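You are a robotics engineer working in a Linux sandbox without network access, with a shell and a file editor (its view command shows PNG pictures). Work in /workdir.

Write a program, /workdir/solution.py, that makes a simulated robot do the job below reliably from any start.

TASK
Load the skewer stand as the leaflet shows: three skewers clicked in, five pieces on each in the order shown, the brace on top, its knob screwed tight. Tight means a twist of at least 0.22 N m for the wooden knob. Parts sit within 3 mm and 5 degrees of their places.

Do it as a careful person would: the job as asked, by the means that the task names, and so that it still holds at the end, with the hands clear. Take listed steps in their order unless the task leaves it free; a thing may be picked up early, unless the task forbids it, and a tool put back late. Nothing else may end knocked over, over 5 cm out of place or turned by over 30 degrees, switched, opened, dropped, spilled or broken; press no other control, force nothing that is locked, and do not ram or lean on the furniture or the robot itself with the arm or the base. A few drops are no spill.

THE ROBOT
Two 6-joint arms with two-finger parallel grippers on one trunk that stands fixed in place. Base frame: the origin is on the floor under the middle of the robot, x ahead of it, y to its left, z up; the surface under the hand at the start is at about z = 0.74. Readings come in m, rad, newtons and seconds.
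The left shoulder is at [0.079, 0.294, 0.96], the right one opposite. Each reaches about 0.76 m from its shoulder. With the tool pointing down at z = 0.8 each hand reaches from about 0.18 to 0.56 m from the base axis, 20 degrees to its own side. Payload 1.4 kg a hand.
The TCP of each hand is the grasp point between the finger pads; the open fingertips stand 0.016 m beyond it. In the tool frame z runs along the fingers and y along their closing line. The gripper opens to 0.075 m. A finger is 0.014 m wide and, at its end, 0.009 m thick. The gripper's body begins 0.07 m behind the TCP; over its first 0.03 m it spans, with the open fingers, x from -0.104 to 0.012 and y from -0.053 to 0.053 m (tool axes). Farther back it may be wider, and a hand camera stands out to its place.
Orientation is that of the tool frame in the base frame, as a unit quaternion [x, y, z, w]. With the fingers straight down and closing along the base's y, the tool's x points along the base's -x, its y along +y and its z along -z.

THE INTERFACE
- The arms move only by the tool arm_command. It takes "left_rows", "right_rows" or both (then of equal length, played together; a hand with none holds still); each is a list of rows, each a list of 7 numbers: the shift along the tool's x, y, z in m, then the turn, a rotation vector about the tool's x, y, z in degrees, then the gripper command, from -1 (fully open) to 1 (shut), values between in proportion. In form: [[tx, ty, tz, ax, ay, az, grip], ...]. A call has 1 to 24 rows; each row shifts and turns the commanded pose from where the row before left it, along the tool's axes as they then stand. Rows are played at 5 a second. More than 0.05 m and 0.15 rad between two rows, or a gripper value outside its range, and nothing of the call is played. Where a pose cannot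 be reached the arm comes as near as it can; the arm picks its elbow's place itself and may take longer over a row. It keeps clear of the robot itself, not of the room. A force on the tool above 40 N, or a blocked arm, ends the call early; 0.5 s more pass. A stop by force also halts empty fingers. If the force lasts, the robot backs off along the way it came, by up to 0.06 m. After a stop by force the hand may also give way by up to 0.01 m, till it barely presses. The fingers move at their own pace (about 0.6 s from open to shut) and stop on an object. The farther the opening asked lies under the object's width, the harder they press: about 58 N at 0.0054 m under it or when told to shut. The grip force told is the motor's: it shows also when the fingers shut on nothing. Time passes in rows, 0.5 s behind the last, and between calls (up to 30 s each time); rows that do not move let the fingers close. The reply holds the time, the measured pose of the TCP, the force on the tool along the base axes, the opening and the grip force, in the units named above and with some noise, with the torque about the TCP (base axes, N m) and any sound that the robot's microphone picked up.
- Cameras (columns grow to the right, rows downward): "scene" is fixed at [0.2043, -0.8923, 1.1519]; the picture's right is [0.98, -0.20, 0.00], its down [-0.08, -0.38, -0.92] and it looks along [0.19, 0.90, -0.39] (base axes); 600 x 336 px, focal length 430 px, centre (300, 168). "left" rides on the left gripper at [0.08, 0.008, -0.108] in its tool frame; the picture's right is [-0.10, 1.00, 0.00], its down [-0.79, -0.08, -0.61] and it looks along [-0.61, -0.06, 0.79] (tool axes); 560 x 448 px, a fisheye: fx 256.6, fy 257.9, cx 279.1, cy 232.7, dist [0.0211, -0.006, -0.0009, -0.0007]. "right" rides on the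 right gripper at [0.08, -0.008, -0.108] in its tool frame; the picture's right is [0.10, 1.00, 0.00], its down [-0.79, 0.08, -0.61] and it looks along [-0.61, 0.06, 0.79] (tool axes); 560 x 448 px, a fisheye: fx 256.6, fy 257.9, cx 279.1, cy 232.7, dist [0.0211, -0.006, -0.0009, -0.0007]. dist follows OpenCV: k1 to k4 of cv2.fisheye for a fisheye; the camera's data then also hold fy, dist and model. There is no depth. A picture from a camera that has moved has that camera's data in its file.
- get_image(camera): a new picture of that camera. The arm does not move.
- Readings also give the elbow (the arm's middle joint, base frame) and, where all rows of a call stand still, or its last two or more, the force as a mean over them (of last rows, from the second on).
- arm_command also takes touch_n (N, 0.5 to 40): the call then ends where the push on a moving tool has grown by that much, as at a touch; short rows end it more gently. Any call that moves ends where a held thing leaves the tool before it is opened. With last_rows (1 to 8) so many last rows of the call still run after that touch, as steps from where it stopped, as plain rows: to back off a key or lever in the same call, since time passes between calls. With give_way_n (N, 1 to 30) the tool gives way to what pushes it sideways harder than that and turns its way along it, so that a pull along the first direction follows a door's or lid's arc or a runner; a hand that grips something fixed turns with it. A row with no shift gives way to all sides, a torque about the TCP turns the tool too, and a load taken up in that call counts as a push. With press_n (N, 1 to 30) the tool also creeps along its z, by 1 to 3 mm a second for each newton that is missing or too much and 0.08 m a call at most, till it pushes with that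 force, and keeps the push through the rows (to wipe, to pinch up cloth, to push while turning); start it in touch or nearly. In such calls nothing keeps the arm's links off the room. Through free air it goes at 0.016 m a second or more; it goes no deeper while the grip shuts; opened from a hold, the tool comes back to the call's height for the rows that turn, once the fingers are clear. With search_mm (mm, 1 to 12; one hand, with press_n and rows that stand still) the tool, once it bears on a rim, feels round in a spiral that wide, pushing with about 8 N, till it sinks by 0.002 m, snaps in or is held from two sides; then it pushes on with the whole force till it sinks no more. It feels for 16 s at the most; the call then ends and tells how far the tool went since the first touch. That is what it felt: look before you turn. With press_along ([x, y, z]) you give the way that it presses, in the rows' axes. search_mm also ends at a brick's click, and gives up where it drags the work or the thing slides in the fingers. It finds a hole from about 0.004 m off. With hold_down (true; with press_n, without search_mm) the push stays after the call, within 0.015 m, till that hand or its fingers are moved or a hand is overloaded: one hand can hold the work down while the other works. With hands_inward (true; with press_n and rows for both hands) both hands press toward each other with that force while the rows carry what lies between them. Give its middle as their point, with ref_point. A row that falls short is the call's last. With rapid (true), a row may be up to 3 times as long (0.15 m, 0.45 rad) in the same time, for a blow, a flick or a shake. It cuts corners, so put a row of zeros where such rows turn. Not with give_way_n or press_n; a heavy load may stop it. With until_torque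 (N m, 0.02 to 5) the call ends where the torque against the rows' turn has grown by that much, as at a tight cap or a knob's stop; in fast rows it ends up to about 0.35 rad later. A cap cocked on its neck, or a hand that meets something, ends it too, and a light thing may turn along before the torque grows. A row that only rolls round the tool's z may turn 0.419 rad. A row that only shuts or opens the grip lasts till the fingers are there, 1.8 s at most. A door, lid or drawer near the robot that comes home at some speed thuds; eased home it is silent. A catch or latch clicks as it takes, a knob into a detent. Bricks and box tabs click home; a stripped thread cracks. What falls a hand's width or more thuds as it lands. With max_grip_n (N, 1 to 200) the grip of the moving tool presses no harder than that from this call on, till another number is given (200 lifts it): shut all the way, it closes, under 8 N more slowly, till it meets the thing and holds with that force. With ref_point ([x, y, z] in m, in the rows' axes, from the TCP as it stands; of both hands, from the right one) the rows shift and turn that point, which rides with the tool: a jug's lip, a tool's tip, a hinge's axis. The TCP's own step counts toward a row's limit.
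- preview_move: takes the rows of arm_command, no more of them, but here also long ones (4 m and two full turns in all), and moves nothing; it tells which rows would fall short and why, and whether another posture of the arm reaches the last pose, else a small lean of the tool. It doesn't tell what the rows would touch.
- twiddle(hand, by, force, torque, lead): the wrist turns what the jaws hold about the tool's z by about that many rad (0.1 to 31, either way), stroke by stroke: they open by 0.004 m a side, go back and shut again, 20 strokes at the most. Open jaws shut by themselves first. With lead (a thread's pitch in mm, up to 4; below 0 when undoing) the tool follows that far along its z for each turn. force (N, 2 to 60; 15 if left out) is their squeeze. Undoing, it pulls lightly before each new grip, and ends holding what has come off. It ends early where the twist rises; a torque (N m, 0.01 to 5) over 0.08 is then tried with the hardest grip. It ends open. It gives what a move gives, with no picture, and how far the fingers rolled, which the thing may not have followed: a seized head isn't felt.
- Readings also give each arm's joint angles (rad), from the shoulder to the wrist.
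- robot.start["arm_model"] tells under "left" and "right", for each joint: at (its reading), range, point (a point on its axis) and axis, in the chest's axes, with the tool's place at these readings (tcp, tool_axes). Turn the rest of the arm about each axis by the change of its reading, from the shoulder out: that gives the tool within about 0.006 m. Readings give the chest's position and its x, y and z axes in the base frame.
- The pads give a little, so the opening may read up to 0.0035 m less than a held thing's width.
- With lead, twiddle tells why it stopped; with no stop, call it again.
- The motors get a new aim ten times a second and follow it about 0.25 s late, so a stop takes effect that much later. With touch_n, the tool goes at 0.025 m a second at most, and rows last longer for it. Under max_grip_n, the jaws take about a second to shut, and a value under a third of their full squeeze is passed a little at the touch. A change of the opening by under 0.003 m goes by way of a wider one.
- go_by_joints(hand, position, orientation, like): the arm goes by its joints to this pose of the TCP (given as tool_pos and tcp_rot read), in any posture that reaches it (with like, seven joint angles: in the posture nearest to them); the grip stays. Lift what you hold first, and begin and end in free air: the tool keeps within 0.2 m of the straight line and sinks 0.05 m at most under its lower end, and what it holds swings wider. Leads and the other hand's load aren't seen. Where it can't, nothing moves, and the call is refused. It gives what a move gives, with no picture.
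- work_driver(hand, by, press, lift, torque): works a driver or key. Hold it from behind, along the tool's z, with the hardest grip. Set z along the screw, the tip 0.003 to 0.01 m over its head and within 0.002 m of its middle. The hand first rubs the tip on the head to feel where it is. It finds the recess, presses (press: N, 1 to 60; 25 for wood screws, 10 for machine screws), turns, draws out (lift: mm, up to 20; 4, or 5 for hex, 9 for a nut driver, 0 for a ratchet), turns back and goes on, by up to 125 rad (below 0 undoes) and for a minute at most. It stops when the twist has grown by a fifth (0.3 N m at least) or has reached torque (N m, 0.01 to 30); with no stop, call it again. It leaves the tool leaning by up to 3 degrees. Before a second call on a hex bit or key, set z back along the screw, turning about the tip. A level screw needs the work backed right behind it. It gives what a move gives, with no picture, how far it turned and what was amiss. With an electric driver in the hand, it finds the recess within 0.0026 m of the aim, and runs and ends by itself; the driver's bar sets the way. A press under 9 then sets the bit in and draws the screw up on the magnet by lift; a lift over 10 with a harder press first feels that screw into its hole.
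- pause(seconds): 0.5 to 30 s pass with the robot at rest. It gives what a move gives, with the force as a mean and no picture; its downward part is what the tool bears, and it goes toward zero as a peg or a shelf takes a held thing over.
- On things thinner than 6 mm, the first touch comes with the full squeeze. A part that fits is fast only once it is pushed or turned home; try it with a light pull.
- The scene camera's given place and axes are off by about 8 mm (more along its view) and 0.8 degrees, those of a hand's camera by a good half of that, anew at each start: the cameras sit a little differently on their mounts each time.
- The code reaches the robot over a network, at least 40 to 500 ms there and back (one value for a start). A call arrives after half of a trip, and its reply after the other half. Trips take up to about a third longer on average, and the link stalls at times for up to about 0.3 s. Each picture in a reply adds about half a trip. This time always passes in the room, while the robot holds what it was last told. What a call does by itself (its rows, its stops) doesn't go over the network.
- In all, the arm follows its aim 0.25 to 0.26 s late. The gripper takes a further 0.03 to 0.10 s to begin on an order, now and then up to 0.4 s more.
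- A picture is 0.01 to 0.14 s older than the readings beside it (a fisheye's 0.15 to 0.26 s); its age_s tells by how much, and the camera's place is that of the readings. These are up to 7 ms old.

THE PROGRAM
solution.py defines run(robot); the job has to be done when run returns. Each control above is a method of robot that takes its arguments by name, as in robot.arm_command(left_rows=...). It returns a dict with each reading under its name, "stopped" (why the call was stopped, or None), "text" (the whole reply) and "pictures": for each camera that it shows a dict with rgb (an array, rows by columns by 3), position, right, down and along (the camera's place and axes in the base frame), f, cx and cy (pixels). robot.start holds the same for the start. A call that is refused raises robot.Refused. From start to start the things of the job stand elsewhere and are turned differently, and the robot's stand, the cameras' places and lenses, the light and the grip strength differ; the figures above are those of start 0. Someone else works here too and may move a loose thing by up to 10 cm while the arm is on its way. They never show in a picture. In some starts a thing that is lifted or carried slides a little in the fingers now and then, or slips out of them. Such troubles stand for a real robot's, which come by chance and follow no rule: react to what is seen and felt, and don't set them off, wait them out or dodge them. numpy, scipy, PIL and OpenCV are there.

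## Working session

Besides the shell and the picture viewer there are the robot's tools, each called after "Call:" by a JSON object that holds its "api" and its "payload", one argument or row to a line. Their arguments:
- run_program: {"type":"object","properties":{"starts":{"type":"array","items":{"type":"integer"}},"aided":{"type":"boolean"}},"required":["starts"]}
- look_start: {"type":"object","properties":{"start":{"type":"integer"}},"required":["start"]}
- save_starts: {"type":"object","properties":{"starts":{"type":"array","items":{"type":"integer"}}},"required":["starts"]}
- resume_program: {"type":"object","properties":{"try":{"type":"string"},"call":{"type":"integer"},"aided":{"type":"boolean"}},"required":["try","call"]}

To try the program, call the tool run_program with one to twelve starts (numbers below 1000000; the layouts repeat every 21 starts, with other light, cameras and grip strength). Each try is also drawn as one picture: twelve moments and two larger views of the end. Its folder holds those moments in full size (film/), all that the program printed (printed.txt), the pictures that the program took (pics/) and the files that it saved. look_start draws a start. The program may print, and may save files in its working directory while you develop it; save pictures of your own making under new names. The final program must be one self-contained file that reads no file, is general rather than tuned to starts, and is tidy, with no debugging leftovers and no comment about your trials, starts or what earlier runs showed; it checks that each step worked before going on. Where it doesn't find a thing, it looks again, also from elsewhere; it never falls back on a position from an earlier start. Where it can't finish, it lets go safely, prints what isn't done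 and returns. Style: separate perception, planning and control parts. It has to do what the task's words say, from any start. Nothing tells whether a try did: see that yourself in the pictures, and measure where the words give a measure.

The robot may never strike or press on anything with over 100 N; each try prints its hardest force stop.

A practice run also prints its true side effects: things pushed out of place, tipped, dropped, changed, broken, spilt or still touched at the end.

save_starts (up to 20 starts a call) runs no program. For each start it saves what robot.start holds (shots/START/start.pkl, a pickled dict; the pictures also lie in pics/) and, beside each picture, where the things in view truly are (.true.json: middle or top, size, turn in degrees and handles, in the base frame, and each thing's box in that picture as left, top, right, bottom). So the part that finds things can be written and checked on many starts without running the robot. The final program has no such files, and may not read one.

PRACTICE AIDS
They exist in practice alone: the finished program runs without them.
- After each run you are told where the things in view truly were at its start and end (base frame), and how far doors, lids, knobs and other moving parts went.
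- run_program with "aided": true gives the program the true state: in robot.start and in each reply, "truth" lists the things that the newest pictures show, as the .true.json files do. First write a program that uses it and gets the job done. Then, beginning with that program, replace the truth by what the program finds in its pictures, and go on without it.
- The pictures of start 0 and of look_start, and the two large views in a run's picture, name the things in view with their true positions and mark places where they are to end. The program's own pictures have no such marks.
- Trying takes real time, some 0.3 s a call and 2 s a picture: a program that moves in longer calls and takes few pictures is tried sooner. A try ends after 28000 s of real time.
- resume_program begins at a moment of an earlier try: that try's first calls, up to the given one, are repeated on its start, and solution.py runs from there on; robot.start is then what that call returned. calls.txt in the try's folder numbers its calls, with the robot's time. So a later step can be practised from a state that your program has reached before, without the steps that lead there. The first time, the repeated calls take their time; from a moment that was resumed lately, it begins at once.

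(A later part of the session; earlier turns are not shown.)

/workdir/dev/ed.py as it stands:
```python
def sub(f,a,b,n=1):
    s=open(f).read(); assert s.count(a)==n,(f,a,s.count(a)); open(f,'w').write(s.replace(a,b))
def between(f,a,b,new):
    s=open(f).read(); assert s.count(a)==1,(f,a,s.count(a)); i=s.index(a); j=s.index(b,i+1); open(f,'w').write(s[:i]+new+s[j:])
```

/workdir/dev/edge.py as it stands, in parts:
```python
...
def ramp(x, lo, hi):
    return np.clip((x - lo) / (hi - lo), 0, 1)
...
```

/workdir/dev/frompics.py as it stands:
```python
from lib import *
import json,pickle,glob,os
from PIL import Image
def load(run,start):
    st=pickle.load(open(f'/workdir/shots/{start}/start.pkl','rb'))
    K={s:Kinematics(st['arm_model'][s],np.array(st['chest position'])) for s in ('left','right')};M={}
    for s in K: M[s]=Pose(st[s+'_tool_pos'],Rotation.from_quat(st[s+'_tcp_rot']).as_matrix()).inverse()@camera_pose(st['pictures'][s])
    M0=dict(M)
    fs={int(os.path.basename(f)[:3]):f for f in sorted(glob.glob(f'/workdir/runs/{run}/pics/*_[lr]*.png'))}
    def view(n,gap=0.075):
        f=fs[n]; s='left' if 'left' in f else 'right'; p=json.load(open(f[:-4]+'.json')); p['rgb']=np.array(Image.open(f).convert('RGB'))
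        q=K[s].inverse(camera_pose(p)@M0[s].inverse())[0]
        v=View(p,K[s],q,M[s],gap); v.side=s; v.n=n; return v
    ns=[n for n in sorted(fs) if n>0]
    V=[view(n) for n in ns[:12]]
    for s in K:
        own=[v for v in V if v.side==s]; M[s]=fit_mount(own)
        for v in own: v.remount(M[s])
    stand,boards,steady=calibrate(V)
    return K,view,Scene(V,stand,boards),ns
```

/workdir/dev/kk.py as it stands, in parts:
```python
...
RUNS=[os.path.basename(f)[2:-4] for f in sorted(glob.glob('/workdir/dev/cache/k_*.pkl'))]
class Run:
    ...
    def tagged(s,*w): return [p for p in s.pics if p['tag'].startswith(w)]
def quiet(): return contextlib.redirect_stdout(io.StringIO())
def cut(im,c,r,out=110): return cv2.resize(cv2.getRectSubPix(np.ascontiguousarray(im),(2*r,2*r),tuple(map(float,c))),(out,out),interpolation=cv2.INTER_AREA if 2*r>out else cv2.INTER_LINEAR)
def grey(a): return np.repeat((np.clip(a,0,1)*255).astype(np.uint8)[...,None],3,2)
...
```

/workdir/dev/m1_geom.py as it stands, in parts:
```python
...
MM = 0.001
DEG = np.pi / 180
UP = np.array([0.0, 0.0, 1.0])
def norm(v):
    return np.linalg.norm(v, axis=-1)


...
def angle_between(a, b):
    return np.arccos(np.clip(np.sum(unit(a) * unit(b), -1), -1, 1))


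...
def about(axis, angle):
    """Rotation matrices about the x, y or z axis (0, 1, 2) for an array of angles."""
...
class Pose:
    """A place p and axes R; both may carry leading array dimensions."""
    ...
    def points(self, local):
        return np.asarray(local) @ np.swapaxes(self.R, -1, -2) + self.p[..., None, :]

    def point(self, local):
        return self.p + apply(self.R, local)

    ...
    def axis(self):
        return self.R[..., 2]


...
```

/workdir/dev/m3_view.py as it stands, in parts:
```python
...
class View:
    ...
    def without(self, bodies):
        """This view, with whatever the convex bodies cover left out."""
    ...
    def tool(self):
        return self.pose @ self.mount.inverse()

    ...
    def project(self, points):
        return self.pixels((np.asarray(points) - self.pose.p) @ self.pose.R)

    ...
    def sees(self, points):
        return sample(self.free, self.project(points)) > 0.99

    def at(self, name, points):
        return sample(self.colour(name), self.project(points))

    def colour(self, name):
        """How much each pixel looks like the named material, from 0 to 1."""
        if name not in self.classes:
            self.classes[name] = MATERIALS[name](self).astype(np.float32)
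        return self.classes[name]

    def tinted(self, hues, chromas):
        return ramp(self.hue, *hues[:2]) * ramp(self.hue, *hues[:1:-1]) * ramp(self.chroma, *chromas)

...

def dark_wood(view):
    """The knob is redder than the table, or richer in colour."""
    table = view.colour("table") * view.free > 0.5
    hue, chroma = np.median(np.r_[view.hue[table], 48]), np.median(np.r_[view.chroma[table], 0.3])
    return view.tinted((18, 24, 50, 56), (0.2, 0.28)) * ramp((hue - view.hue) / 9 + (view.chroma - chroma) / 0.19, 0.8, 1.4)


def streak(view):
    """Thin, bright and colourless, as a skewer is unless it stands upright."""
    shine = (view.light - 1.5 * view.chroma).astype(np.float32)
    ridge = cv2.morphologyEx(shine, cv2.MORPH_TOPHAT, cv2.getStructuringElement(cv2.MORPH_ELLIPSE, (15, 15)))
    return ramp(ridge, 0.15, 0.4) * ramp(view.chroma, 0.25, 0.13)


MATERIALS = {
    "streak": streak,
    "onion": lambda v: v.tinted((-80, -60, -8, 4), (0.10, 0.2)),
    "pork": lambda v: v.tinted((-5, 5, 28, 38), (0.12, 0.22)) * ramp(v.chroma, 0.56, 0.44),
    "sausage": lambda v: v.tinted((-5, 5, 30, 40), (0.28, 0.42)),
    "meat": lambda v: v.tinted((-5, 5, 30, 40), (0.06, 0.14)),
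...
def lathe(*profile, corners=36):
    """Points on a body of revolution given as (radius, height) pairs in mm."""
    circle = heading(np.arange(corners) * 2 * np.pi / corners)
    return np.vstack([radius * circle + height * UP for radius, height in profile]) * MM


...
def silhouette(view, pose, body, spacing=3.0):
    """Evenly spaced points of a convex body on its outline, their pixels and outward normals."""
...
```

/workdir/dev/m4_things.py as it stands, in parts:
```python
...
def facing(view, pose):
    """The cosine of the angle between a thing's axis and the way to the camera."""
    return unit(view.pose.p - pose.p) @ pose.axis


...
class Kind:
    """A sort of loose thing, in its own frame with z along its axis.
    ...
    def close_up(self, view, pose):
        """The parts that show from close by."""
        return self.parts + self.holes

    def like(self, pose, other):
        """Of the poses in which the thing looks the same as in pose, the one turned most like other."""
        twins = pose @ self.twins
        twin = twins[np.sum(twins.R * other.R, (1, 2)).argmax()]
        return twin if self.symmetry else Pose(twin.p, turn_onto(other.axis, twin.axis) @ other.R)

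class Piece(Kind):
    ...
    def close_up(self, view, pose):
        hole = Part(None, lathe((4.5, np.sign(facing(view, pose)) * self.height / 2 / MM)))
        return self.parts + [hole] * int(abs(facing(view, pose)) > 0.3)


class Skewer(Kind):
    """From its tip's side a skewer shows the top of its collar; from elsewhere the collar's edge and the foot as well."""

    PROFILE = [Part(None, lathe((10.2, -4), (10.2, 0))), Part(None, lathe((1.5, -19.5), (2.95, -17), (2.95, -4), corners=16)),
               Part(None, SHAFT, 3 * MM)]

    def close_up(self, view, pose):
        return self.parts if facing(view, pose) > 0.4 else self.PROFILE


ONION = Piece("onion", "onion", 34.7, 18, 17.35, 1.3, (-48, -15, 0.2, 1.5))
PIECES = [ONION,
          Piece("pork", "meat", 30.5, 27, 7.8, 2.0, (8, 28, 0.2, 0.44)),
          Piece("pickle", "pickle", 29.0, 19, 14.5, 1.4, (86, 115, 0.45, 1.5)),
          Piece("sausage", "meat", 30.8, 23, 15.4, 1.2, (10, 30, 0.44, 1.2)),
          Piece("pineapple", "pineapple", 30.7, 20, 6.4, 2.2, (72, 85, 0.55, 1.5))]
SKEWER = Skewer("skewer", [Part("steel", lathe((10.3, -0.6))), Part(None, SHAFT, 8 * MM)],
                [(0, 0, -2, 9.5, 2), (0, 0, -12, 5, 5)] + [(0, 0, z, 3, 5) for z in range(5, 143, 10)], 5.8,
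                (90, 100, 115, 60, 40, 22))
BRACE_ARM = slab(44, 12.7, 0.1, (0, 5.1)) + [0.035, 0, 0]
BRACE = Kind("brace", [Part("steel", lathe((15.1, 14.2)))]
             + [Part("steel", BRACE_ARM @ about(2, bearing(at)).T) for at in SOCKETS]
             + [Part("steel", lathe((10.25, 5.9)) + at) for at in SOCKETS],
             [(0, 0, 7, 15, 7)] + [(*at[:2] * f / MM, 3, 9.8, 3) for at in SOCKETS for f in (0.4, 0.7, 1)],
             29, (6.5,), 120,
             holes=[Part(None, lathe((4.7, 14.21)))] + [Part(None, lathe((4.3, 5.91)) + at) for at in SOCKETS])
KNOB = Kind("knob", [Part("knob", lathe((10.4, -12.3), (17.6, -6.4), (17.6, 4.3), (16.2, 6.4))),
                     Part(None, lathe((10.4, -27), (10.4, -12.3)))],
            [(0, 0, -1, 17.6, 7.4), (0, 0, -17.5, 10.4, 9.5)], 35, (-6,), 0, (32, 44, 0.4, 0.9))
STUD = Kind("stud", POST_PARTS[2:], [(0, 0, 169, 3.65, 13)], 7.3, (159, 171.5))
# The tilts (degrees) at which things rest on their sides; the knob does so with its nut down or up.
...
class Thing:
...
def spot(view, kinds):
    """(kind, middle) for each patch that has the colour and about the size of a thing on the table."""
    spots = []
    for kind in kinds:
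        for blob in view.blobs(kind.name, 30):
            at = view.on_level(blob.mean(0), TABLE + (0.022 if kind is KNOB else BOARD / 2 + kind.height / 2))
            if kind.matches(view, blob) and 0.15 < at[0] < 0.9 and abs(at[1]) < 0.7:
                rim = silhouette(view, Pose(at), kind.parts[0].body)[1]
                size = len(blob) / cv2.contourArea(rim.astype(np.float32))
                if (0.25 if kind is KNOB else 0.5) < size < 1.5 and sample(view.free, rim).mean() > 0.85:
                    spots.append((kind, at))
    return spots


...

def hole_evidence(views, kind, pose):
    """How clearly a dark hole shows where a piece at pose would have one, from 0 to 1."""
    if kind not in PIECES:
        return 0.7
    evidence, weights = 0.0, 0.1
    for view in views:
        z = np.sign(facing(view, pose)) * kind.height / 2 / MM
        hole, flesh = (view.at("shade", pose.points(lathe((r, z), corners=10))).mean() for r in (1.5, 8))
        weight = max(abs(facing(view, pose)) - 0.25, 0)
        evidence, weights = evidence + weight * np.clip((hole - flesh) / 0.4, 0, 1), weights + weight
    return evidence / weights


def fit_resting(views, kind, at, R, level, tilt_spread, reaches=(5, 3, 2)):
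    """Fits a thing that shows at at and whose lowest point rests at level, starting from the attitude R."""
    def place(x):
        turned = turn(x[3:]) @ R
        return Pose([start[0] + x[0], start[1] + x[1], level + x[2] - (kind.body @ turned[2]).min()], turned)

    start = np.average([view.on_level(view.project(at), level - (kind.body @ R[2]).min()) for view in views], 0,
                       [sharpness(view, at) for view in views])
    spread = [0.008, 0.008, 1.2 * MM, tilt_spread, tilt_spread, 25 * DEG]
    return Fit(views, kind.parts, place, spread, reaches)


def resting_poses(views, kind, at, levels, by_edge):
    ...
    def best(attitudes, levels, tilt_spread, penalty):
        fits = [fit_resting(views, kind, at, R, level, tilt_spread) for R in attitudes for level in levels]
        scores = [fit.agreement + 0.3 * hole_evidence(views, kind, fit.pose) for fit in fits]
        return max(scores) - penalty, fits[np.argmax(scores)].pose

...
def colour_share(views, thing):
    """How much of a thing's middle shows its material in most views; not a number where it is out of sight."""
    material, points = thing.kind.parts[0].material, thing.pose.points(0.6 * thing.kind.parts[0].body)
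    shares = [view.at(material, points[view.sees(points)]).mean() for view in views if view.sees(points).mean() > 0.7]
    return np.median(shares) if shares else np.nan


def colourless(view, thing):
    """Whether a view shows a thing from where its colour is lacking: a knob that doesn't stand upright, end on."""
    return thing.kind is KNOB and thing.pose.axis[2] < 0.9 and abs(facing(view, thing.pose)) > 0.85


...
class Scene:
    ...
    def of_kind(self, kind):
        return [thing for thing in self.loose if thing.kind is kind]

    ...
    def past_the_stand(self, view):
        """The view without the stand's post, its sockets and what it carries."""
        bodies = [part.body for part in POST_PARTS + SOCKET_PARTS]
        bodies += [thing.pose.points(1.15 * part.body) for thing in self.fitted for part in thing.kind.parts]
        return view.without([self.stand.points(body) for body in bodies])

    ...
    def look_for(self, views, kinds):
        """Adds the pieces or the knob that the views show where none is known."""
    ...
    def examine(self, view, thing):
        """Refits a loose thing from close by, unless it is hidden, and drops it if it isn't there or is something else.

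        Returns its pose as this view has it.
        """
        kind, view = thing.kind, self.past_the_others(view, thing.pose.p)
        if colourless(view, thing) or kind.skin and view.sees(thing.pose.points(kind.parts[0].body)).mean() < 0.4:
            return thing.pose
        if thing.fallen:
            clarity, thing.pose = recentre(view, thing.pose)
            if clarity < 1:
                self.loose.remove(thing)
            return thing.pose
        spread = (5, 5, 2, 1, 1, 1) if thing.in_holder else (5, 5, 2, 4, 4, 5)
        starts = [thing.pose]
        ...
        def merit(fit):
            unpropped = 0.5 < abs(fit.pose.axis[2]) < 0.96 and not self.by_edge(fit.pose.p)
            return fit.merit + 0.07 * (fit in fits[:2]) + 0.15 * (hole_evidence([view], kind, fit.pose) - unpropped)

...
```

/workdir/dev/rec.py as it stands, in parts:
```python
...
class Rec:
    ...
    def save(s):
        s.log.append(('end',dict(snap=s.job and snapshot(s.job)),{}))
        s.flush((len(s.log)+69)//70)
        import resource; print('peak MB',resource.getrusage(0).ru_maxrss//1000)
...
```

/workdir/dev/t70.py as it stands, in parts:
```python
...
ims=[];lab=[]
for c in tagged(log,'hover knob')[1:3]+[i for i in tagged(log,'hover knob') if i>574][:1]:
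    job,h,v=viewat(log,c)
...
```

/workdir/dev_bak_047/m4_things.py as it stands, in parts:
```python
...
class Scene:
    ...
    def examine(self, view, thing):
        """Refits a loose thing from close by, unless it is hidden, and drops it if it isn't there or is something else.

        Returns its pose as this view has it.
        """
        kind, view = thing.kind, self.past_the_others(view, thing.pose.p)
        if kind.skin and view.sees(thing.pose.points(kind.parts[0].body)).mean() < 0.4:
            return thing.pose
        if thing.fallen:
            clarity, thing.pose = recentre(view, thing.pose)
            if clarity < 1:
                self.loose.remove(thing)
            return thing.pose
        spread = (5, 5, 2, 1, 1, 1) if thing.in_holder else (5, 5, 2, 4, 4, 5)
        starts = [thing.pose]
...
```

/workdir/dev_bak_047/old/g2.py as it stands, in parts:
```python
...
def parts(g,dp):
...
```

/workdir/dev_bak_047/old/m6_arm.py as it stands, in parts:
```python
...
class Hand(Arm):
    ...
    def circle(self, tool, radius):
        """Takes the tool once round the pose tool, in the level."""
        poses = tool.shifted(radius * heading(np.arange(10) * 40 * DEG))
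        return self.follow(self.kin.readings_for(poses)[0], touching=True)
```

```bash
cd /workdir/dev; cat > _e.py <<'E'
from ed import *
between('m3_view.py','def dark_wood(view):','def streak(view):','''def dark_wood(view):
    """The knob is darker than the table, and redder or richer in colour."""
    table = view.colour("table") * view.free > 0.5
    hue, chroma, light = (level - np.median(np.r_[level[table], usual])
                          for level, usual in ((view.hue, 48), (view.chroma, 0.3), (view.light, 0.8)))
    return view.tinted((20, 26, 50, 56), (0.2, 0.28)) * ramp(chroma / 0.19 - hue / 9, 0.8, 1.4) * ramp(light, 0.15, -0.05)


''')
sub('m4_things.py','(32, 44, 0.4, 0.9))','(32, 45, 0.31, 0.9))')
sub('m4_things.py','(0.25 if kind is KNOB else 0.5)','(0.2 if kind is KNOB else 0.5)')
E
python3 _e.py
cat > _a.py <<'E'
import sys
from kk import *
import frompics as fp
OLD=lambda v: v.tinted((22, 28, 42, 47), (0.3, 0.4))
def mode(new):
    MATERIALS['knob']=dark_wood if new else OLD; KNOB.skin=(32,45,0.31,0.9) if new else (32,44,0.4,0.9)
part=int(sys.argv[1])
def desc(S,ref): return ' '.join('[%.0f mm tilt %.0f]'%(norm((t.pose.p-ref)[:2])/MM,angle_between(t.pose.axis,UP)/DEG) for t in S.of_kind(KNOB))
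seen=set()
for name in RUNS[part::2]:
    r=Run(name); res=[]
    if name[4:] in seen: continue
    seen.add(name[4:])
    for new in (0,1):
        mode(new); V=[]
        for p in r.tagged('survey'): S,h,v=r.at(p); V.append(v)
        ks=S.of_kind(KNOB); ref=ks[0].pose.p if ks else np.zeros(3)
        S.loose=[t for t in S.loose if t.kind is not KNOB]
        V=[S.past_the_stand(v) for v in V]
        with quiet() as o: S.look_for(V,[KNOB])
        res.append(desc(S,ref)+' '+' '.join(l.split('score')[1] for l in o.getvalue().splitlines()))
    print(name,len(ks),'| old',res[0],'| new',res[1],flush=True)
if part:
  K,view,sc,ns=fp.load('051_start1022',1022)
  for lo,hi in ((584,606),(608,633),(634,659),(661,690)):
    sc.loose=[]; sc.look_for([view(n) for n in ns if lo<=n<hi],[KNOB]); print('1022',lo,desc(sc,np.array([.338,.086,0])))
E
(python3 _a.py 0 > _o0.txt & python3 _a.py 1 > _o1.txt; wait); cat _o0.txt _o1.txt | grep -v "    new [posa]\|    new pi" | cut -c1-150
```

```text
035_start211 1 | old [0 mm tilt 0]  0.88 4 | new [0 mm tilt 0]  0.89 4
036_start221 1 | old [1 mm tilt 0]  0.70 4 | new [2 mm tilt 0]  0.85 4
037_start223 2 | old [1 mm tilt 0]  0.71 4 | new [1 mm tilt 0]  0.74 4
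037_start227 1 | old [1 mm tilt 0]  0.75 4 | new [1 mm tilt 65]  0.76 4
037_start229 1 | old [1 mm tilt 0]  0.83 4 | new [2 mm tilt 0]  0.85 4
039_start219 1 | old [1 mm tilt 0]  0.83 4 | new [1 mm tilt 0]  0.82 4
040_start301 1 | old [1 mm tilt 0]  0.79 4 | new [1 mm tilt 0]  0.79 4
040_start303 2 | old [1 mm tilt 0]  0.76 4 | new [1 mm tilt 0]  0.78 4
040_start305 1 | old [2 mm tilt 0]  0.74 4 | new [2 mm tilt 0]  0.80 4
040_start309 1 | old [1 mm tilt 0]  0.91 4 | new [1 mm tilt 0]  0.93 4
041_start422 1 | old [1 mm tilt 0]  0.78 4 | new [1 mm tilt 0] [774 mm tilt 46]  0.81 4  0.97 1
041_start424 1 | old [1 mm tilt 0]  0.74 4 | new [0 mm tilt 0]  0.75 4
041_start432 1 | old [0 mm tilt 0]  0.87 4 | new [0 mm tilt 0]  0.88 4
041_start437 1 | old [1 mm tilt 0]  0.69 4 | new [1 mm tilt 0]  0.68 4
041_start440 1 | old [2 mm tilt 0]  0.72 4 | new [3 mm tilt 0]  0.78 4
043_start436 1 | old [1 mm tilt 0]  0.86 4 | new [1 mm tilt 0]  0.86 4
045_start0 1 | old [1 mm tilt 0]  0.87 4 | new [1 mm tilt 0]  0.88 4
045_start2 1 | old [0 mm tilt 0]  0.75 4 | new [0 mm tilt 0] [771 mm tilt 49]  0.75 4  1.00 1
046_start14 1 | old [2 mm tilt 180]  0.69 4 | new [4 mm tilt 180]  0.72 4
046_start3 1 | old [1 mm tilt 0]  0.69 4 | new [1 mm tilt 0]  0.71 4
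047_start501 1 | old [0 mm tilt 0]  0.74 4 | new [1 mm tilt 0]  0.78 4
047_start503 1 | old [0 mm tilt 0]  0.76 4 | new [1 mm tilt 0]  0.83 4
047_start505 1 | old [1 mm tilt 0]  0.87 4 | new [0 mm tilt 0]  0.87 4
047_start507 1 | old [1 mm tilt 0]  0.75 4 | new [1 mm tilt 0]  0.74 4
047_start509 1 | old [1 mm tilt 0]  0.77 4 | new [1 mm tilt 0]  0.74 4
047_start511 1 | old [1 mm tilt 0]  0.76 4 | new [1 mm tilt 0]  0.74 4
048_start504 1 | old [1 mm tilt 0]  0.85 4 | new [1 mm tilt 0]  0.88 4
048_start513 1 | old [1 mm tilt 0]  0.82 4 | new [1 mm tilt 0]  0.84 4
048_start515 1 | old [2 mm tilt 0]  0.77 4 | new [2 mm tilt 0]  0.78 4
048_start517 1 | old [2 mm tilt 0]  0.66 4 | new [1 mm tilt 0]  0.74 4
048_start519 1 | old [2 mm tilt 0]  0.84 4 | new [2 mm tilt 0]  0.86 4
048_start521 1 | old [4 mm tilt 0]  0.88 4 | new [4 mm tilt 0] [628 mm tilt 48]  0.89 4  0.90 2
049_start523 1 | old [1 mm tilt 0]  0.88 4 | new [1 mm tilt 0]  0.92 4
049_start525 1 | old [2 mm tilt 0]  0.86 4 | new [2 mm tilt 0]  0.85 4
049_start527 1 | old [1 mm tilt 0] [770 mm tilt 48]  0.79 4  0.99 1 | new [1 mm tilt 0]  0.79 4
049_start539 1 | old [1 mm tilt 180]  0.64 4 | new [3 mm tilt 180]  0.76 4
049_start560 1 | old [1 mm tilt 180]  0.74 4 | new [3 mm tilt 180]  0.70 4
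049_start581 1 | old [1 mm tilt 180]  0.76 4 | new [1 mm tilt 180]  0.83 4
035_start221 1 | old [1 mm tilt 0]  0.74 4 | new [1 mm tilt 0]  0.80 4
037_start222 1 | old [1 mm tilt 0]  0.81 4 | new [1 mm tilt 0]  0.82 4
037_start226 1 | old [1 mm tilt 0]  0.77 4 | new [1 mm tilt 0]  0.79 4
037_start228 1 | old [4 mm tilt 69]  0.77 4 | new [4 mm tilt 69]  0.80 4
039_start210 1 | old [1 mm tilt 0]  0.72 4 | new [1 mm tilt 0]  0.80 4
039_start223 2 | old [2 mm tilt 0]  0.75 4 | new [2 mm tilt 0]  0.75 4
040_start300 2 | old [25 mm tilt 0]  1.09 1 | new [2 mm tilt 0] [648 mm tilt 0]  0.85 4  0.91 1
040_start302 1 | old [2 mm tilt 0]  0.84 4 | new [1 mm tilt 0]  0.83 4
040_start304 1 | old [2 mm tilt 0] [673 mm tilt 70]  0.83 4  0.98 1 | new [2 mm tilt 0]  0.84 4
040_start308 1 | old [3 mm tilt 96]  0.65 4 | new [3 mm tilt 95]  0.67 4
041_start421 1 | old [1 mm tilt 0]  0.85 4 | new [1 mm tilt 0]  0.85 4
041_start423 1 | old [2 mm tilt 0]  0.73 4 | new [2 mm tilt 0]  0.71 4
041_start425 1 | old [1 mm tilt 0]  0.80 4 | new [1 mm tilt 0]  0.78 4
041_start436 1 | old [1 mm tilt 0]  0.86 4 | new [1 mm tilt 0]  0.86 4
041_start438 1 | old [5 mm tilt 69]  0.71 4 | new [5 mm tilt 70]  0.76 4
045_start11 2 | old [2 mm tilt 0]  0.68 4 | new [3 mm tilt 0]  0.76 4
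045_start7 1 | old [2 mm tilt 0]  0.77 4 | new [2 mm tilt 0]  0.79 4
046_start2 1 | old [0 mm tilt 0]  0.83 4 | new [0 mm tilt 0]  0.81 4
046_start5 1 | old [1 mm tilt 0]  0.77 4 | new [1 mm tilt 0]  0.71 4
047_start502 1 | old [1 mm tilt 0]  0.86 4 | new [1 mm tilt 0]  0.84 4
047_start504 1 | old [1 mm tilt 0]  0.82 4 | new [1 mm tilt 0]  0.84 4
047_start506 1 | old [1 mm tilt 0]  0.81 4 | new [1 mm tilt 0] [774 mm tilt 45]  0.80 4  0.98 1
047_start508 1 | old [1 mm tilt 0]  0.78 4 | new [1 mm tilt 0]  0.78 4
047_start510 1 | old [1 mm tilt 0] [35 mm tilt 71]  0.84 4  1.05 1 | new [1 mm tilt 0] [35 mm tilt 71]  0.85 4  1.05 1
048_start500 1 | old [1 mm tilt 0]  0.74 4 | new [2 mm tilt 0]  0.74 4
048_start512 1 | old [2 mm tilt 0]  0.82 4 | new [1 mm tilt 0]  0.83 4
048_start514 1 | old [0 mm tilt 0]  0.77 4 | new [0 mm tilt 0]  0.85 4
048_start516 1 | old [2 mm tilt 0]  0.83 4 | new [2 mm tilt 0]  0.87 4
048_start518 1 | old [13 mm tilt 180]  0.65 3 | new [14 mm tilt 180]  0.61 4
048_start520 1 | old [2 mm tilt 0]  0.88 4 | new [2 mm tilt 0]  0.89 4
049_start522 1 | old [3 mm tilt 0]  0.75 4 | new [1 mm tilt 0]  0.78 4
049_start524 1 | old [2 mm tilt 0]  0.80 4 | new [3 mm tilt 0]  0.85 4
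049_start526 3 | old [2 mm tilt 0]  0.86 4 | new [1 mm tilt 0]  0.85 4
049_start528 1 | old [2 mm tilt 0]  0.71 4 | new [2 mm tilt 0]  0.70 4
049_start542 1 | old [2 mm tilt 0]  0.74 4 | new [2 mm tilt 0]  0.74 4
049_start563 1 | old [2 mm tilt 0]  0.82 4 | new [1 mm tilt 0]  0.83 4
    steady True
    new knob [ 648.473 -381.177  747.114] tilt 180 score 0.79 4
    new knob [339.281  83.18  757.357] tilt 180 score 0.86 2
    new knob [ 468.329 -387.3    777.347] tilt 0 score 0.93 1
1022 584 [3 mm tilt 180] [491 mm tilt 0]
    new knob [339.943  82.39  758.722] tilt 180 score 0.76 4
1022 608 [4 mm tilt 180]
    new knob [338.872  82.86  758.633] tilt 180 score 0.80 3
1022 634 [3 mm tilt 180]
    new knob [339.457  83.246 756.845] tilt 180 score 0.84 3
1022 661 [3 mm tilt 180]
```

```bash
cd /workdir/dev; cat > _a.py <<'E'
import sys
from kk import *
import frompics as fp
OLD=lambda v: v.tinted((22, 28, 42, 47), (0.3, 0.4))
def mode(new):
    MATERIALS['knob']=dark_wood if new else OLD; KNOB.skin=(32,45,0.31,0.9) if new else (32,44,0.4,0.9)
part=int(sys.argv[1]); out=[]
def tile(v,poses,label):
    im=cv2.resize(v.image.astype(np.uint8),None,fx=2,fy=2,interpolation=cv2.INTER_CUBIC)
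    for pose,col in zip(poses,((255,0,0),(0,255,255))):
        for part in KNOB.parts:
            for u in silhouette(v,pose,part.body)[1]: cv2.circle(im,(int(2*u[0]+1),int(2*u[1]+1)),1,col,-1)
    t=cut(im,2*v.project(poses[-1].point([0,0,-.008])),105,210); cv2.putText(t,label,(2,12),0,0.42,(255,255,0)); return t
for name in RUNS[part::2]:
    r=Run(name)
    for p in r.tagged('hover knob'):
        res=[]
        for new in (0,1):
            mode(new); S,h,v=r.at(p); ks=S.of_kind(KNOB)
            if not ks: break
            k=min(ks,key=lambda t:norm(t.pose.p-v.tool.point([0,0,0.06]))); was=k.pose
            with quiet() as o: S.examine(v,k)
            ag=o.getvalue().split('agree')[-1].split()[0] if 'agree' in o.getvalue() else '-'
            res.append((k.pose,k in S.loose,ag))
        if len(res)==2:
            (a,ka,ga),(b,kb,gb)=res
            d=(norm(a.p-b.p)/MM,angle_between(a.axis,b.axis)/DEG)
            odd=ka!=kb or (ka and (d[0]>3 or d[1]>10)) or (kb and b.axis[2]<0.9)
            out.append((name,p['call'],d,ka,kb,ga,gb,tile(v,[a,b],'%s %d %d>%d>%d %s %s'%(name[9:],p['call'],*(angle_between(x.axis,UP)/DEG for x in (was,a,b)),ga[1:],gb[1:])) if odd else None))
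pickle.dump(out,open('cache/_h%d.pkl'%part,'wb'))
E
(python3 _a.py 0 & python3 _a.py 1; wait); cat > _res.py <<'E'
import pickle,numpy as np
from PIL import Image
o=sum((pickle.load(open('cache/_h%d.pkl'%i,'rb')) for i in (0,1)),[])
ok=[e for e in o if e[3] and e[4] and e[5]!='-']
print(len(o),'median d',np.percentile([e[2] for e in ok],[50,90],axis=0),'agree',np.percentile([[float(e[5]),float(e[6])] for e in ok],[5,25,50],axis=0))
tiles=[e[-1] for e in o if e[-1] is not None]
while len(tiles)%8: tiles.append(tiles[0]*0)
Image.fromarray(np.vstack([np.hstack(tiles[i:i+8]) for i in range(0,len(tiles),8)])).save('/workdir/v/a.png')
E
python3 _res.py
```

```text
98 median d [[1.00936206e-01 1.14593472e-04]
 [4.75943726e-01 2.12084056e-01]] agree [[0.703 0.71 ]
 [0.77  0.77 ]
 [0.81  0.81 ]]
```

View /workdir/v/a.png

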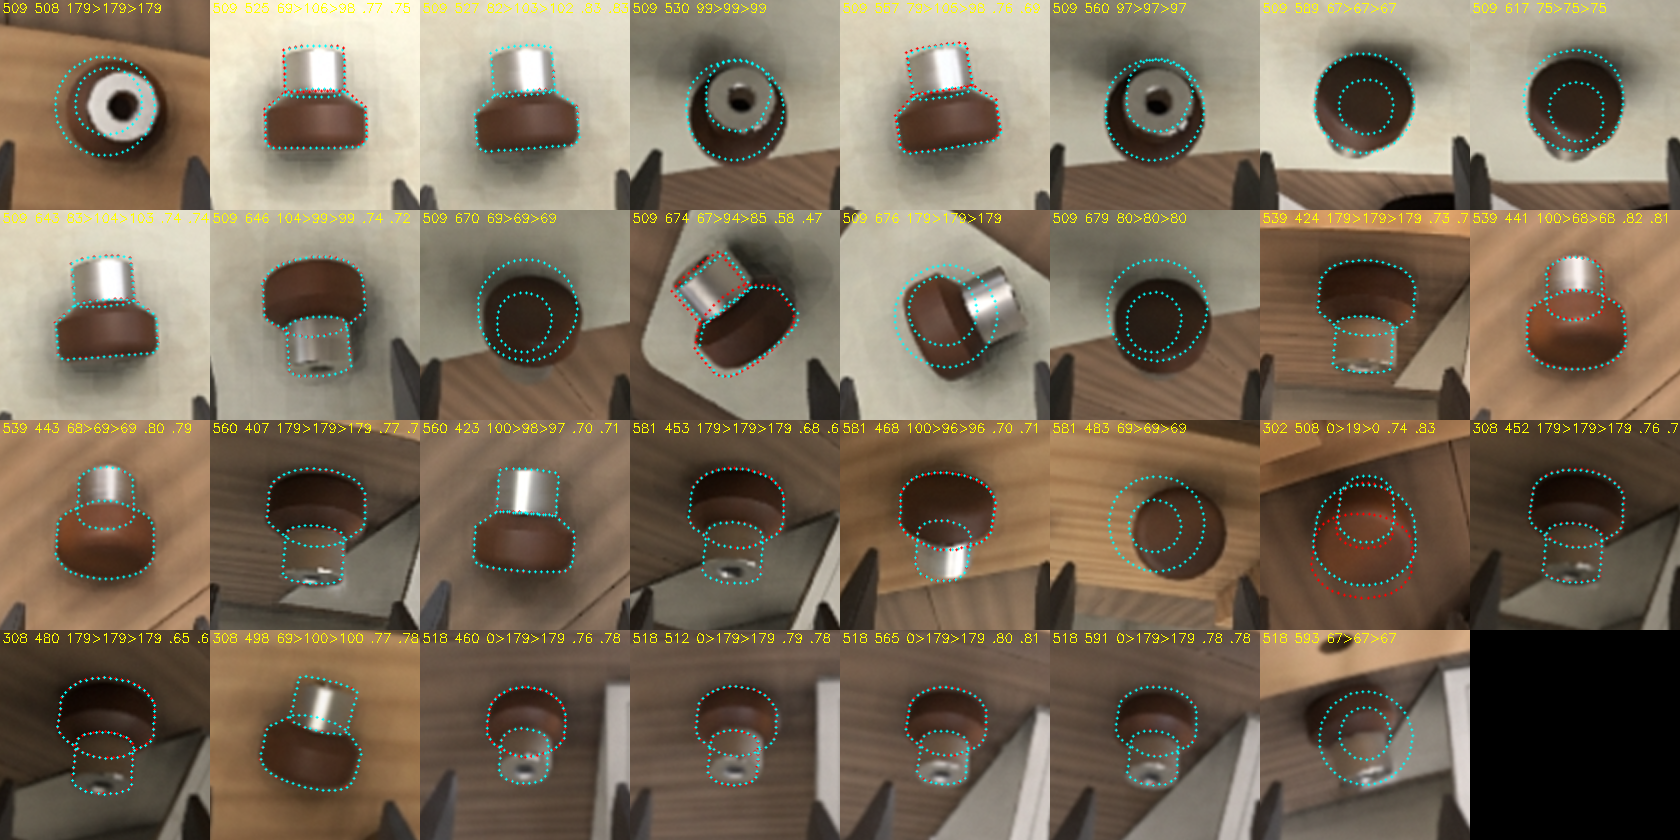

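```bash
cd /workdir/dev; cat > _a.py <<'E'
import sys
import kk
from kk import *
import frompics as fp
import lib
def tile(v,poses,label):
    im=cv2.resize(v.image.astype(np.uint8),None,fx=2,fy=2,interpolation=cv2.INTER_CUBIC)
    for pose,col in zip(poses,((255,0,0),(0,255,255))):
        for part in KNOB.parts:
            for u in silhouette(v,pose,part.body)[1]: cv2.circle(im,(int(2*u[0]+1),int(2*u[1]+1)),1,col,-1)
    c=v.project(poses[-1].point([0,0,-.008]))
    t=cut(im,2*c,105,210); cv2.putText(t,label,(2,12),0,0.42,(255,0,0)); return np.vstack([t,cut(grey(v.colour('knob')),c,52,210)[35:175]])
cl=lib.colourless; tiles=[]
for name in ['047_start509','049_start581','048_start518']:
    r=Run(name)
    for p in r.tagged('hover knob'):
        S,h,v=r.at(p); ks=S.of_kind(KNOB)
        if not ks: continue
        k=min(ks,key=lambda t:norm(t.pose.p-v.tool.point([0,0,0.06]))); was=k.pose
        if not cl(v,k): continue
        sh=colour_share([v],k)
        lib.colourless=lambda v,t: False
        with quiet() as o: S.examine(v,k)
        print(name,p['call'],'share %.2f'%sh,o.getvalue().replace('\n',' '))
        tiles.append(tile(v,[was,k.pose],'%s %d %d>%d'%(name[9:],p['call'],*(angle_between(x.axis,UP)/DEG for x in (was,k.pose)))))
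K,view,sc,ns=fp.load('051_start1022',1022)
for n in (562,564,582):
    v=view(n,.049)
    for tilt,az in ((70,-90),(70,90),(100,-90),(100,90)) if n<580 else ((0,0),):
        R=about(2,az*DEG)@about(1,tilt*DEG); t=Thing(KNOB,Pose([0.462,-0.385,0.767] if n<580 else [.34,.083,.777],R)); sc.loose=[t]; was=t.pose
        with quiet() as o: sc.examine(v,t)
        print(n,tilt,az,t.pose.axis,t in sc.loose,o.getvalue().replace('\n',' '))
        if (tilt,az) in((70,90),(0,0)): tiles.append(tile(v,[was,t.pose],'1022 %d'%n))
while len(tiles)%8: tiles.append(tiles[0]*0)
Image.fromarray(np.vstack([np.hstack(tiles[i:i+8]) for i in range(0,len(tiles),8)])).save('/workdir/v/a.png')
E
python3 _a.py | grep -v "    new" | cut -c1-220
```

```text
047_start509 508 share 0.44     ways ['180: 0.90', '180: 0.90', '6: 0.91', '180: 0.90', '34: 0.78', '44: 0.75']     examine [ 3.739 -2.279 -0.269] tilt 180 agree 0.90 
047_start509 530 share 0.20     ways ['100: 0.79', '101: 0.81', '7: 0.46', '165: 0.34', '111: 0.55', '23: 0.34']     examine [-1.193  0.852  0.025] tilt 101 agree 0.81 
047_start509 560 share 0.10     ways ['100: 0.73', '100: 0.74', '6: 0.35', '108: 0.51', '177: 0.32', '23: 0.40']     examine [-0.062  0.725  0.051] tilt 100 agree 0.74 
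047_start509 589 share 0.22     ways ['68: 0.43', '68: 0.43', '55: 0.53', '175: 0.26', '2: 0.31', '23: 0.35']     examine [-1.017 -1.275  0.262] tilt 68 agree 0.43 
047_start509 617 share 0.27     ways ['73: 0.47', '73: 0.51', '171: 0.44', '73: 0.55', '14: 0.41', '42: 0.45']     examine [-2.128 -4.462 -0.503] tilt 73 agree 0.51 
047_start509 670 share 0.39     ways ['64: 0.70', '58: 0.75', '10: 0.76', '65: 0.71', '177: 0.28', '44: 0.74']     examine [0.534 5.333 2.318] tilt 64 agree 0.70 
047_start509 676 share 0.83     ways ['176: 0.27', '179: 0.29', '99: 0.78', '179: 0.29', '1: 0.33', '13: 0.36']     examine [ 1.813 -4.393 11.651] tilt 99 agree 0.78 
047_start509 679 share 0.21     ways ['85: 0.95', '80: 0.71', '11: 0.36', '75: 0.35', '171: 0.26', '28: 0.28']     examine [ 1.346  6.886 -0.389] tilt 85 agree 0.95 
049_start581 483 share 0.77     ways ['70: 0.98', '70: 0.98', '68: 0.98', '25: 0.59', '16: 0.38', '172: 0.38']     examine [ 8.809  1.062 -0.114] tilt 70 agree 0.98 
048_start518 593 share 0.30     ways ['68: 0.45', '68: 0.45', '75: 0.47', '4: 0.32', '176: 0.11', '24: 0.30']     examine [-1.804 -3.973 -0.317] tilt 68 agree 0.45 
    steady True
562 70 -90 [-0.379 -0.917 -0.12 ] True     ways ['63: 0.46', '84: 0.60', '97: 0.68', '172: 0.45', '26: 0.59', '3: 0.45']     examine [ 4.1   10.012  0.986] tilt 97 agree 0.68 
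562 70 90 [-0.378 -0.918 -0.12 ] True     ways ['61: 0.31', '76: 0.54', '97: 0.68', '172: 0.45', '28: 0.55', '3: 0.43']     examine [4.072 9.855 0.978] tilt 97 agree 0.68 
562 100 -90 [-0.361 -0.924 -0.127] True     ways ['95: 0.68', '97: 0.69', '97: 0.69', '172: 0.45', '27: 0.57', '3: 0.45']     examine [3.954 9.432 0.995] tilt 97 agree 0.69 
562 100 90 [-0.371 -0.921 -0.118] True     ways ['101: 0.30', '81: 0.53', '97: 0.68', '172: 0.45', '27: 0.62', '3: 0.43']     examine [4.112 9.974 0.984] tilt 97 agree 0.68 
564 70 -90 [-0.332 -0.905  0.267] True     ways ['75: 0.45', '75: 0.47', '100: 0.53', '0: 0.38', '175: 0.27', '30: 0.41']     examine [3.88  7.11  1.632] tilt 75 agree 0.47 
564 70 90 [ 0.296  0.955 -0.003] True     ways ['78: 0.26', '90: 0.51', '100: 0.54', '2: 0.39', '175: 0.27', '30: 0.42']     examine [ 5.388 12.769  0.58 ] tilt 90 agree 0.51 
564 100 -90 [-0.349 -0.935 -0.069] True     ways ['93: 0.38', '94: 0.70', '100: 0.54', '0: 0.39', '175: 0.27', '31: 0.44']     examine [4.151 9.096 0.856] tilt 94 agree 0.70 
564 100 90 [ 0.304  0.936 -0.177] True     ways ['104: 0.12', '100: 0.52', '100: 0.54', '2: 0.38', '175: 0.27', '31: 0.41']     examine [ 5.086 12.005  1.068] tilt 100 agree 0.52 
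582 0 0 [-0. -0.  1.] True     ways ['4: 0.91', '4: 0.91', '179: 0.84', '4: 0.92', '16: 0.85', '60: 0.39']     examine [ 1.937 -0.691  0.   ] tilt 4 agree 0.91 
```

View /workdir/v/a.png

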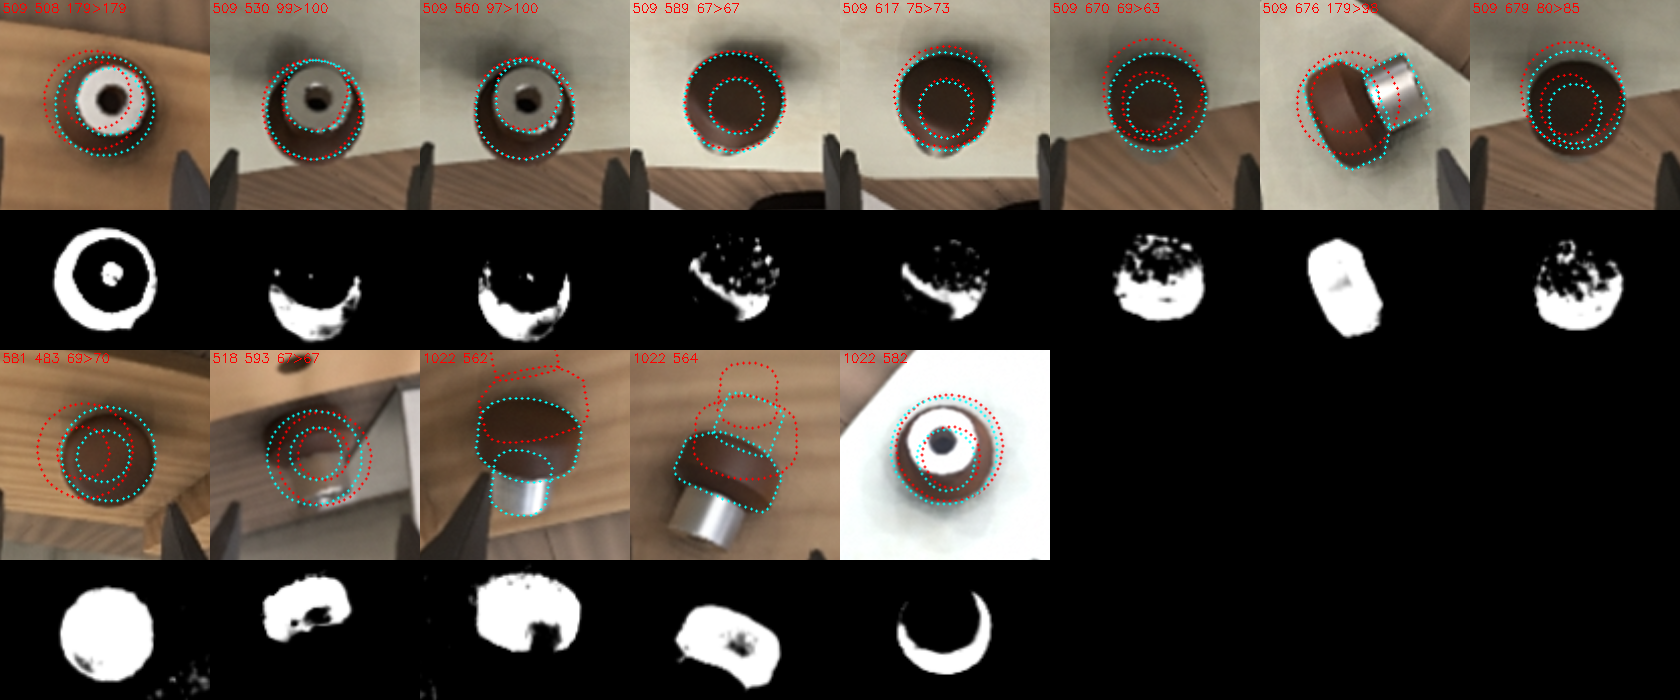

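```bash
cd /workdir/dev; cat > _e.py <<'E'
from ed import *
f='m4_things.py'
between(f,'def hole_evidence(views, kind, pose):','def fit_resting(','')
sub(f,'''        return self.parts + self.holes

''','''        return self.parts + self.holes

    def marks(self, views, pose):
        """How well what shows inside the outline bears out a pose, up to about 1."""
        return 0.7

''')
sub(f,'''        return self.parts + [hole] * int(abs(facing(view, pose)) > 0.3)
''','''        return self.parts + [hole] * int(abs(facing(view, pose)) > 0.3)

    def marks(self, views, pose):
        """The hole shows dark."""
        evidence, weights = 0.0, 0.1
        for view in views:
            z = np.sign(facing(view, pose)) * self.height / 2 / MM
            hole, flesh = (view.at("shade", pose.points(lathe((r, z), corners=10))).mean() for r in (1.5, 8))
            weight = max(abs(facing(view, pose)) - 0.25, 0)
            evidence, weights = evidence + weight * np.clip((hole - flesh) / 0.4, 0, 1), weights + weight
        return evidence / weights


class Knob(Kind):
    """A wooden head on a steel nut."""

    CORES = (lathe((3, 2), (8, -2), (12, 2), (12, -2), corners=10), lathe((3, -17), (7, -20), (7, -24), corners=10))
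    AROUND = lathe((30, -8), corners=20)

    def marks(self, views, pose):
        """Steel never shows on the head. It does on the nut, unless that mirrors the table."""
        def steel(view, points):
            seen = view.sees(points)
            return view.at("steel", points)[seen].sum() / max(seen.sum(), 10)

        evidence = []
        for view in views:
            near = int(facing(view, pose) < 0)
            past = view.without([pose.points(self.parts[near].body)])
            head, nut = (steel(view if i == near else past, pose.points(core)) for i, core in enumerate(self.CORES))
            evidence.append(0.7 + 0.6 * max(nut - steel(past, pose.p + self.AROUND), 0) - 4 * max(head - 0.08, 0))
        return np.average(evidence, weights=[norm(pose.p - view.pose.p) ** -4 for view in views])
''')
sub(f,'KNOB = Kind("knob"','KNOB = Knob("knob"')
sub(f,'hole_evidence(views, kind, fit.pose)','kind.marks(views, fit.pose)')
sub(f,'hole_evidence([view], kind, fit.pose)','kind.marks([view], fit.pose)')
sub(f,'if colourless(view, thing) or kind.skin and view.sees','if kind.skin and view.sees')
E
python3 _e.py; grep -n hole_evidence m*.py; sed -i 's/^    def tile/    def tile/' _a.py
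cat > t110.py <<'E'
# examine on all knob hover views, from the logged belief and from wrong beliefs
import sys
from kk import *
import frompics as fp
part=int(sys.argv[1]); out=[]
def tile(v,poses,label):
    im=cv2.resize(v.image.astype(np.uint8),None,fx=2,fy=2,interpolation=cv2.INTER_CUBIC)
    for pose,col in zip(poses,((0,255,255),(255,0,0))):
        for part in KNOB.parts:
            for u in silhouette(v,pose,part.body)[1]: cv2.circle(im,(int(2*u[0]+1),int(2*u[1]+1)),1,col,-1)
    t=cut(im,2*v.project(poses[0].point([0,0,-.008])),100,168); cv2.putText(t,label,(2,12),0,0.4,(255,0,255)); return t
def case(label,S,v,was):
    res=[]
    for start in (was,Pose(was.p,was.R@about(0,np.pi))):
        S.loose=[t for t in S.loose if t.kind is not KNOB]; k=Thing(KNOB,start); S.loose.append(k)
        with quiet() as o: S.examine(v,k)
        res.append((k.pose,k in S.loose,KNOB.marks([v],k.pose),o.getvalue()))
    (a,ka,ma,oa),(b,kb,mb,ob)=res
    same=angle_between(a.axis,b.axis)<35*DEG
    out.append((label,ka,same,ma,a.axis[2],tile(v,[a]+[b]*(not same),'%s %d>%d %d %.1f'%(label,*(angle_between(x.axis,UP)/DEG for x in (was,a,b)),ma)) if ka and (not same or a.axis[2]<0.9) else None,oa,ob))
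for name in RUNS[part::2]:
    r=Run(name)
    for p in r.tagged('hover knob'):
        S,h,v=r.at(p); ks=S.of_kind(KNOB)
        if ks: case('%s/%d'%(name[9:],p['call']),S,v,min(ks,key=lambda t:norm(t.pose.p-v.tool.point([0,0,0.06]))).pose)
if part:
    with quiet(): K,view,sc,ns=fp.load('051_start1022',1022)
    sc.loose=[]
    for n in (562,564,582):
        case('/%d'%n,sc,view(n,.049),Pose([0.462,-0.385,0.767],about(2,-90*DEG)@about(1,70*DEG)) if n<580 else Pose([.34,.083,.777]))
pickle.dump(out,open('cache/_h%d.pkl'%part,'wb'))
E
(python3 t110.py 0 & python3 t110.py 1; wait); cat > _res.py <<'E'
import pickle,numpy as np
from PIL import Image
o=sum((pickle.load(open('cache/_h%d.pkl'%i,'rb')) for i in (0,1)),[])
print(len(o),'kept',sum(e[1] for e in o),'same',sum(e[2] for e in o if e[1]),'marks upright',np.percentile([e[3] for e in o if e[1] and e[4]>.9],[0,5,50,95]))
tiles=[e[5] for e in o if e[5] is not None]
while len(tiles)%10: tiles.append(tiles[0]*0)
Image.fromarray(np.vstack([np.hstack(tiles[i:i+10]) for i in range(0,len(tiles),10)])).save('/workdir/v/a.png')
E
python3 _res.py
```

```text
101 kept 100 same 92 marks upright [0.7 0.7 0.7 0.7]
```

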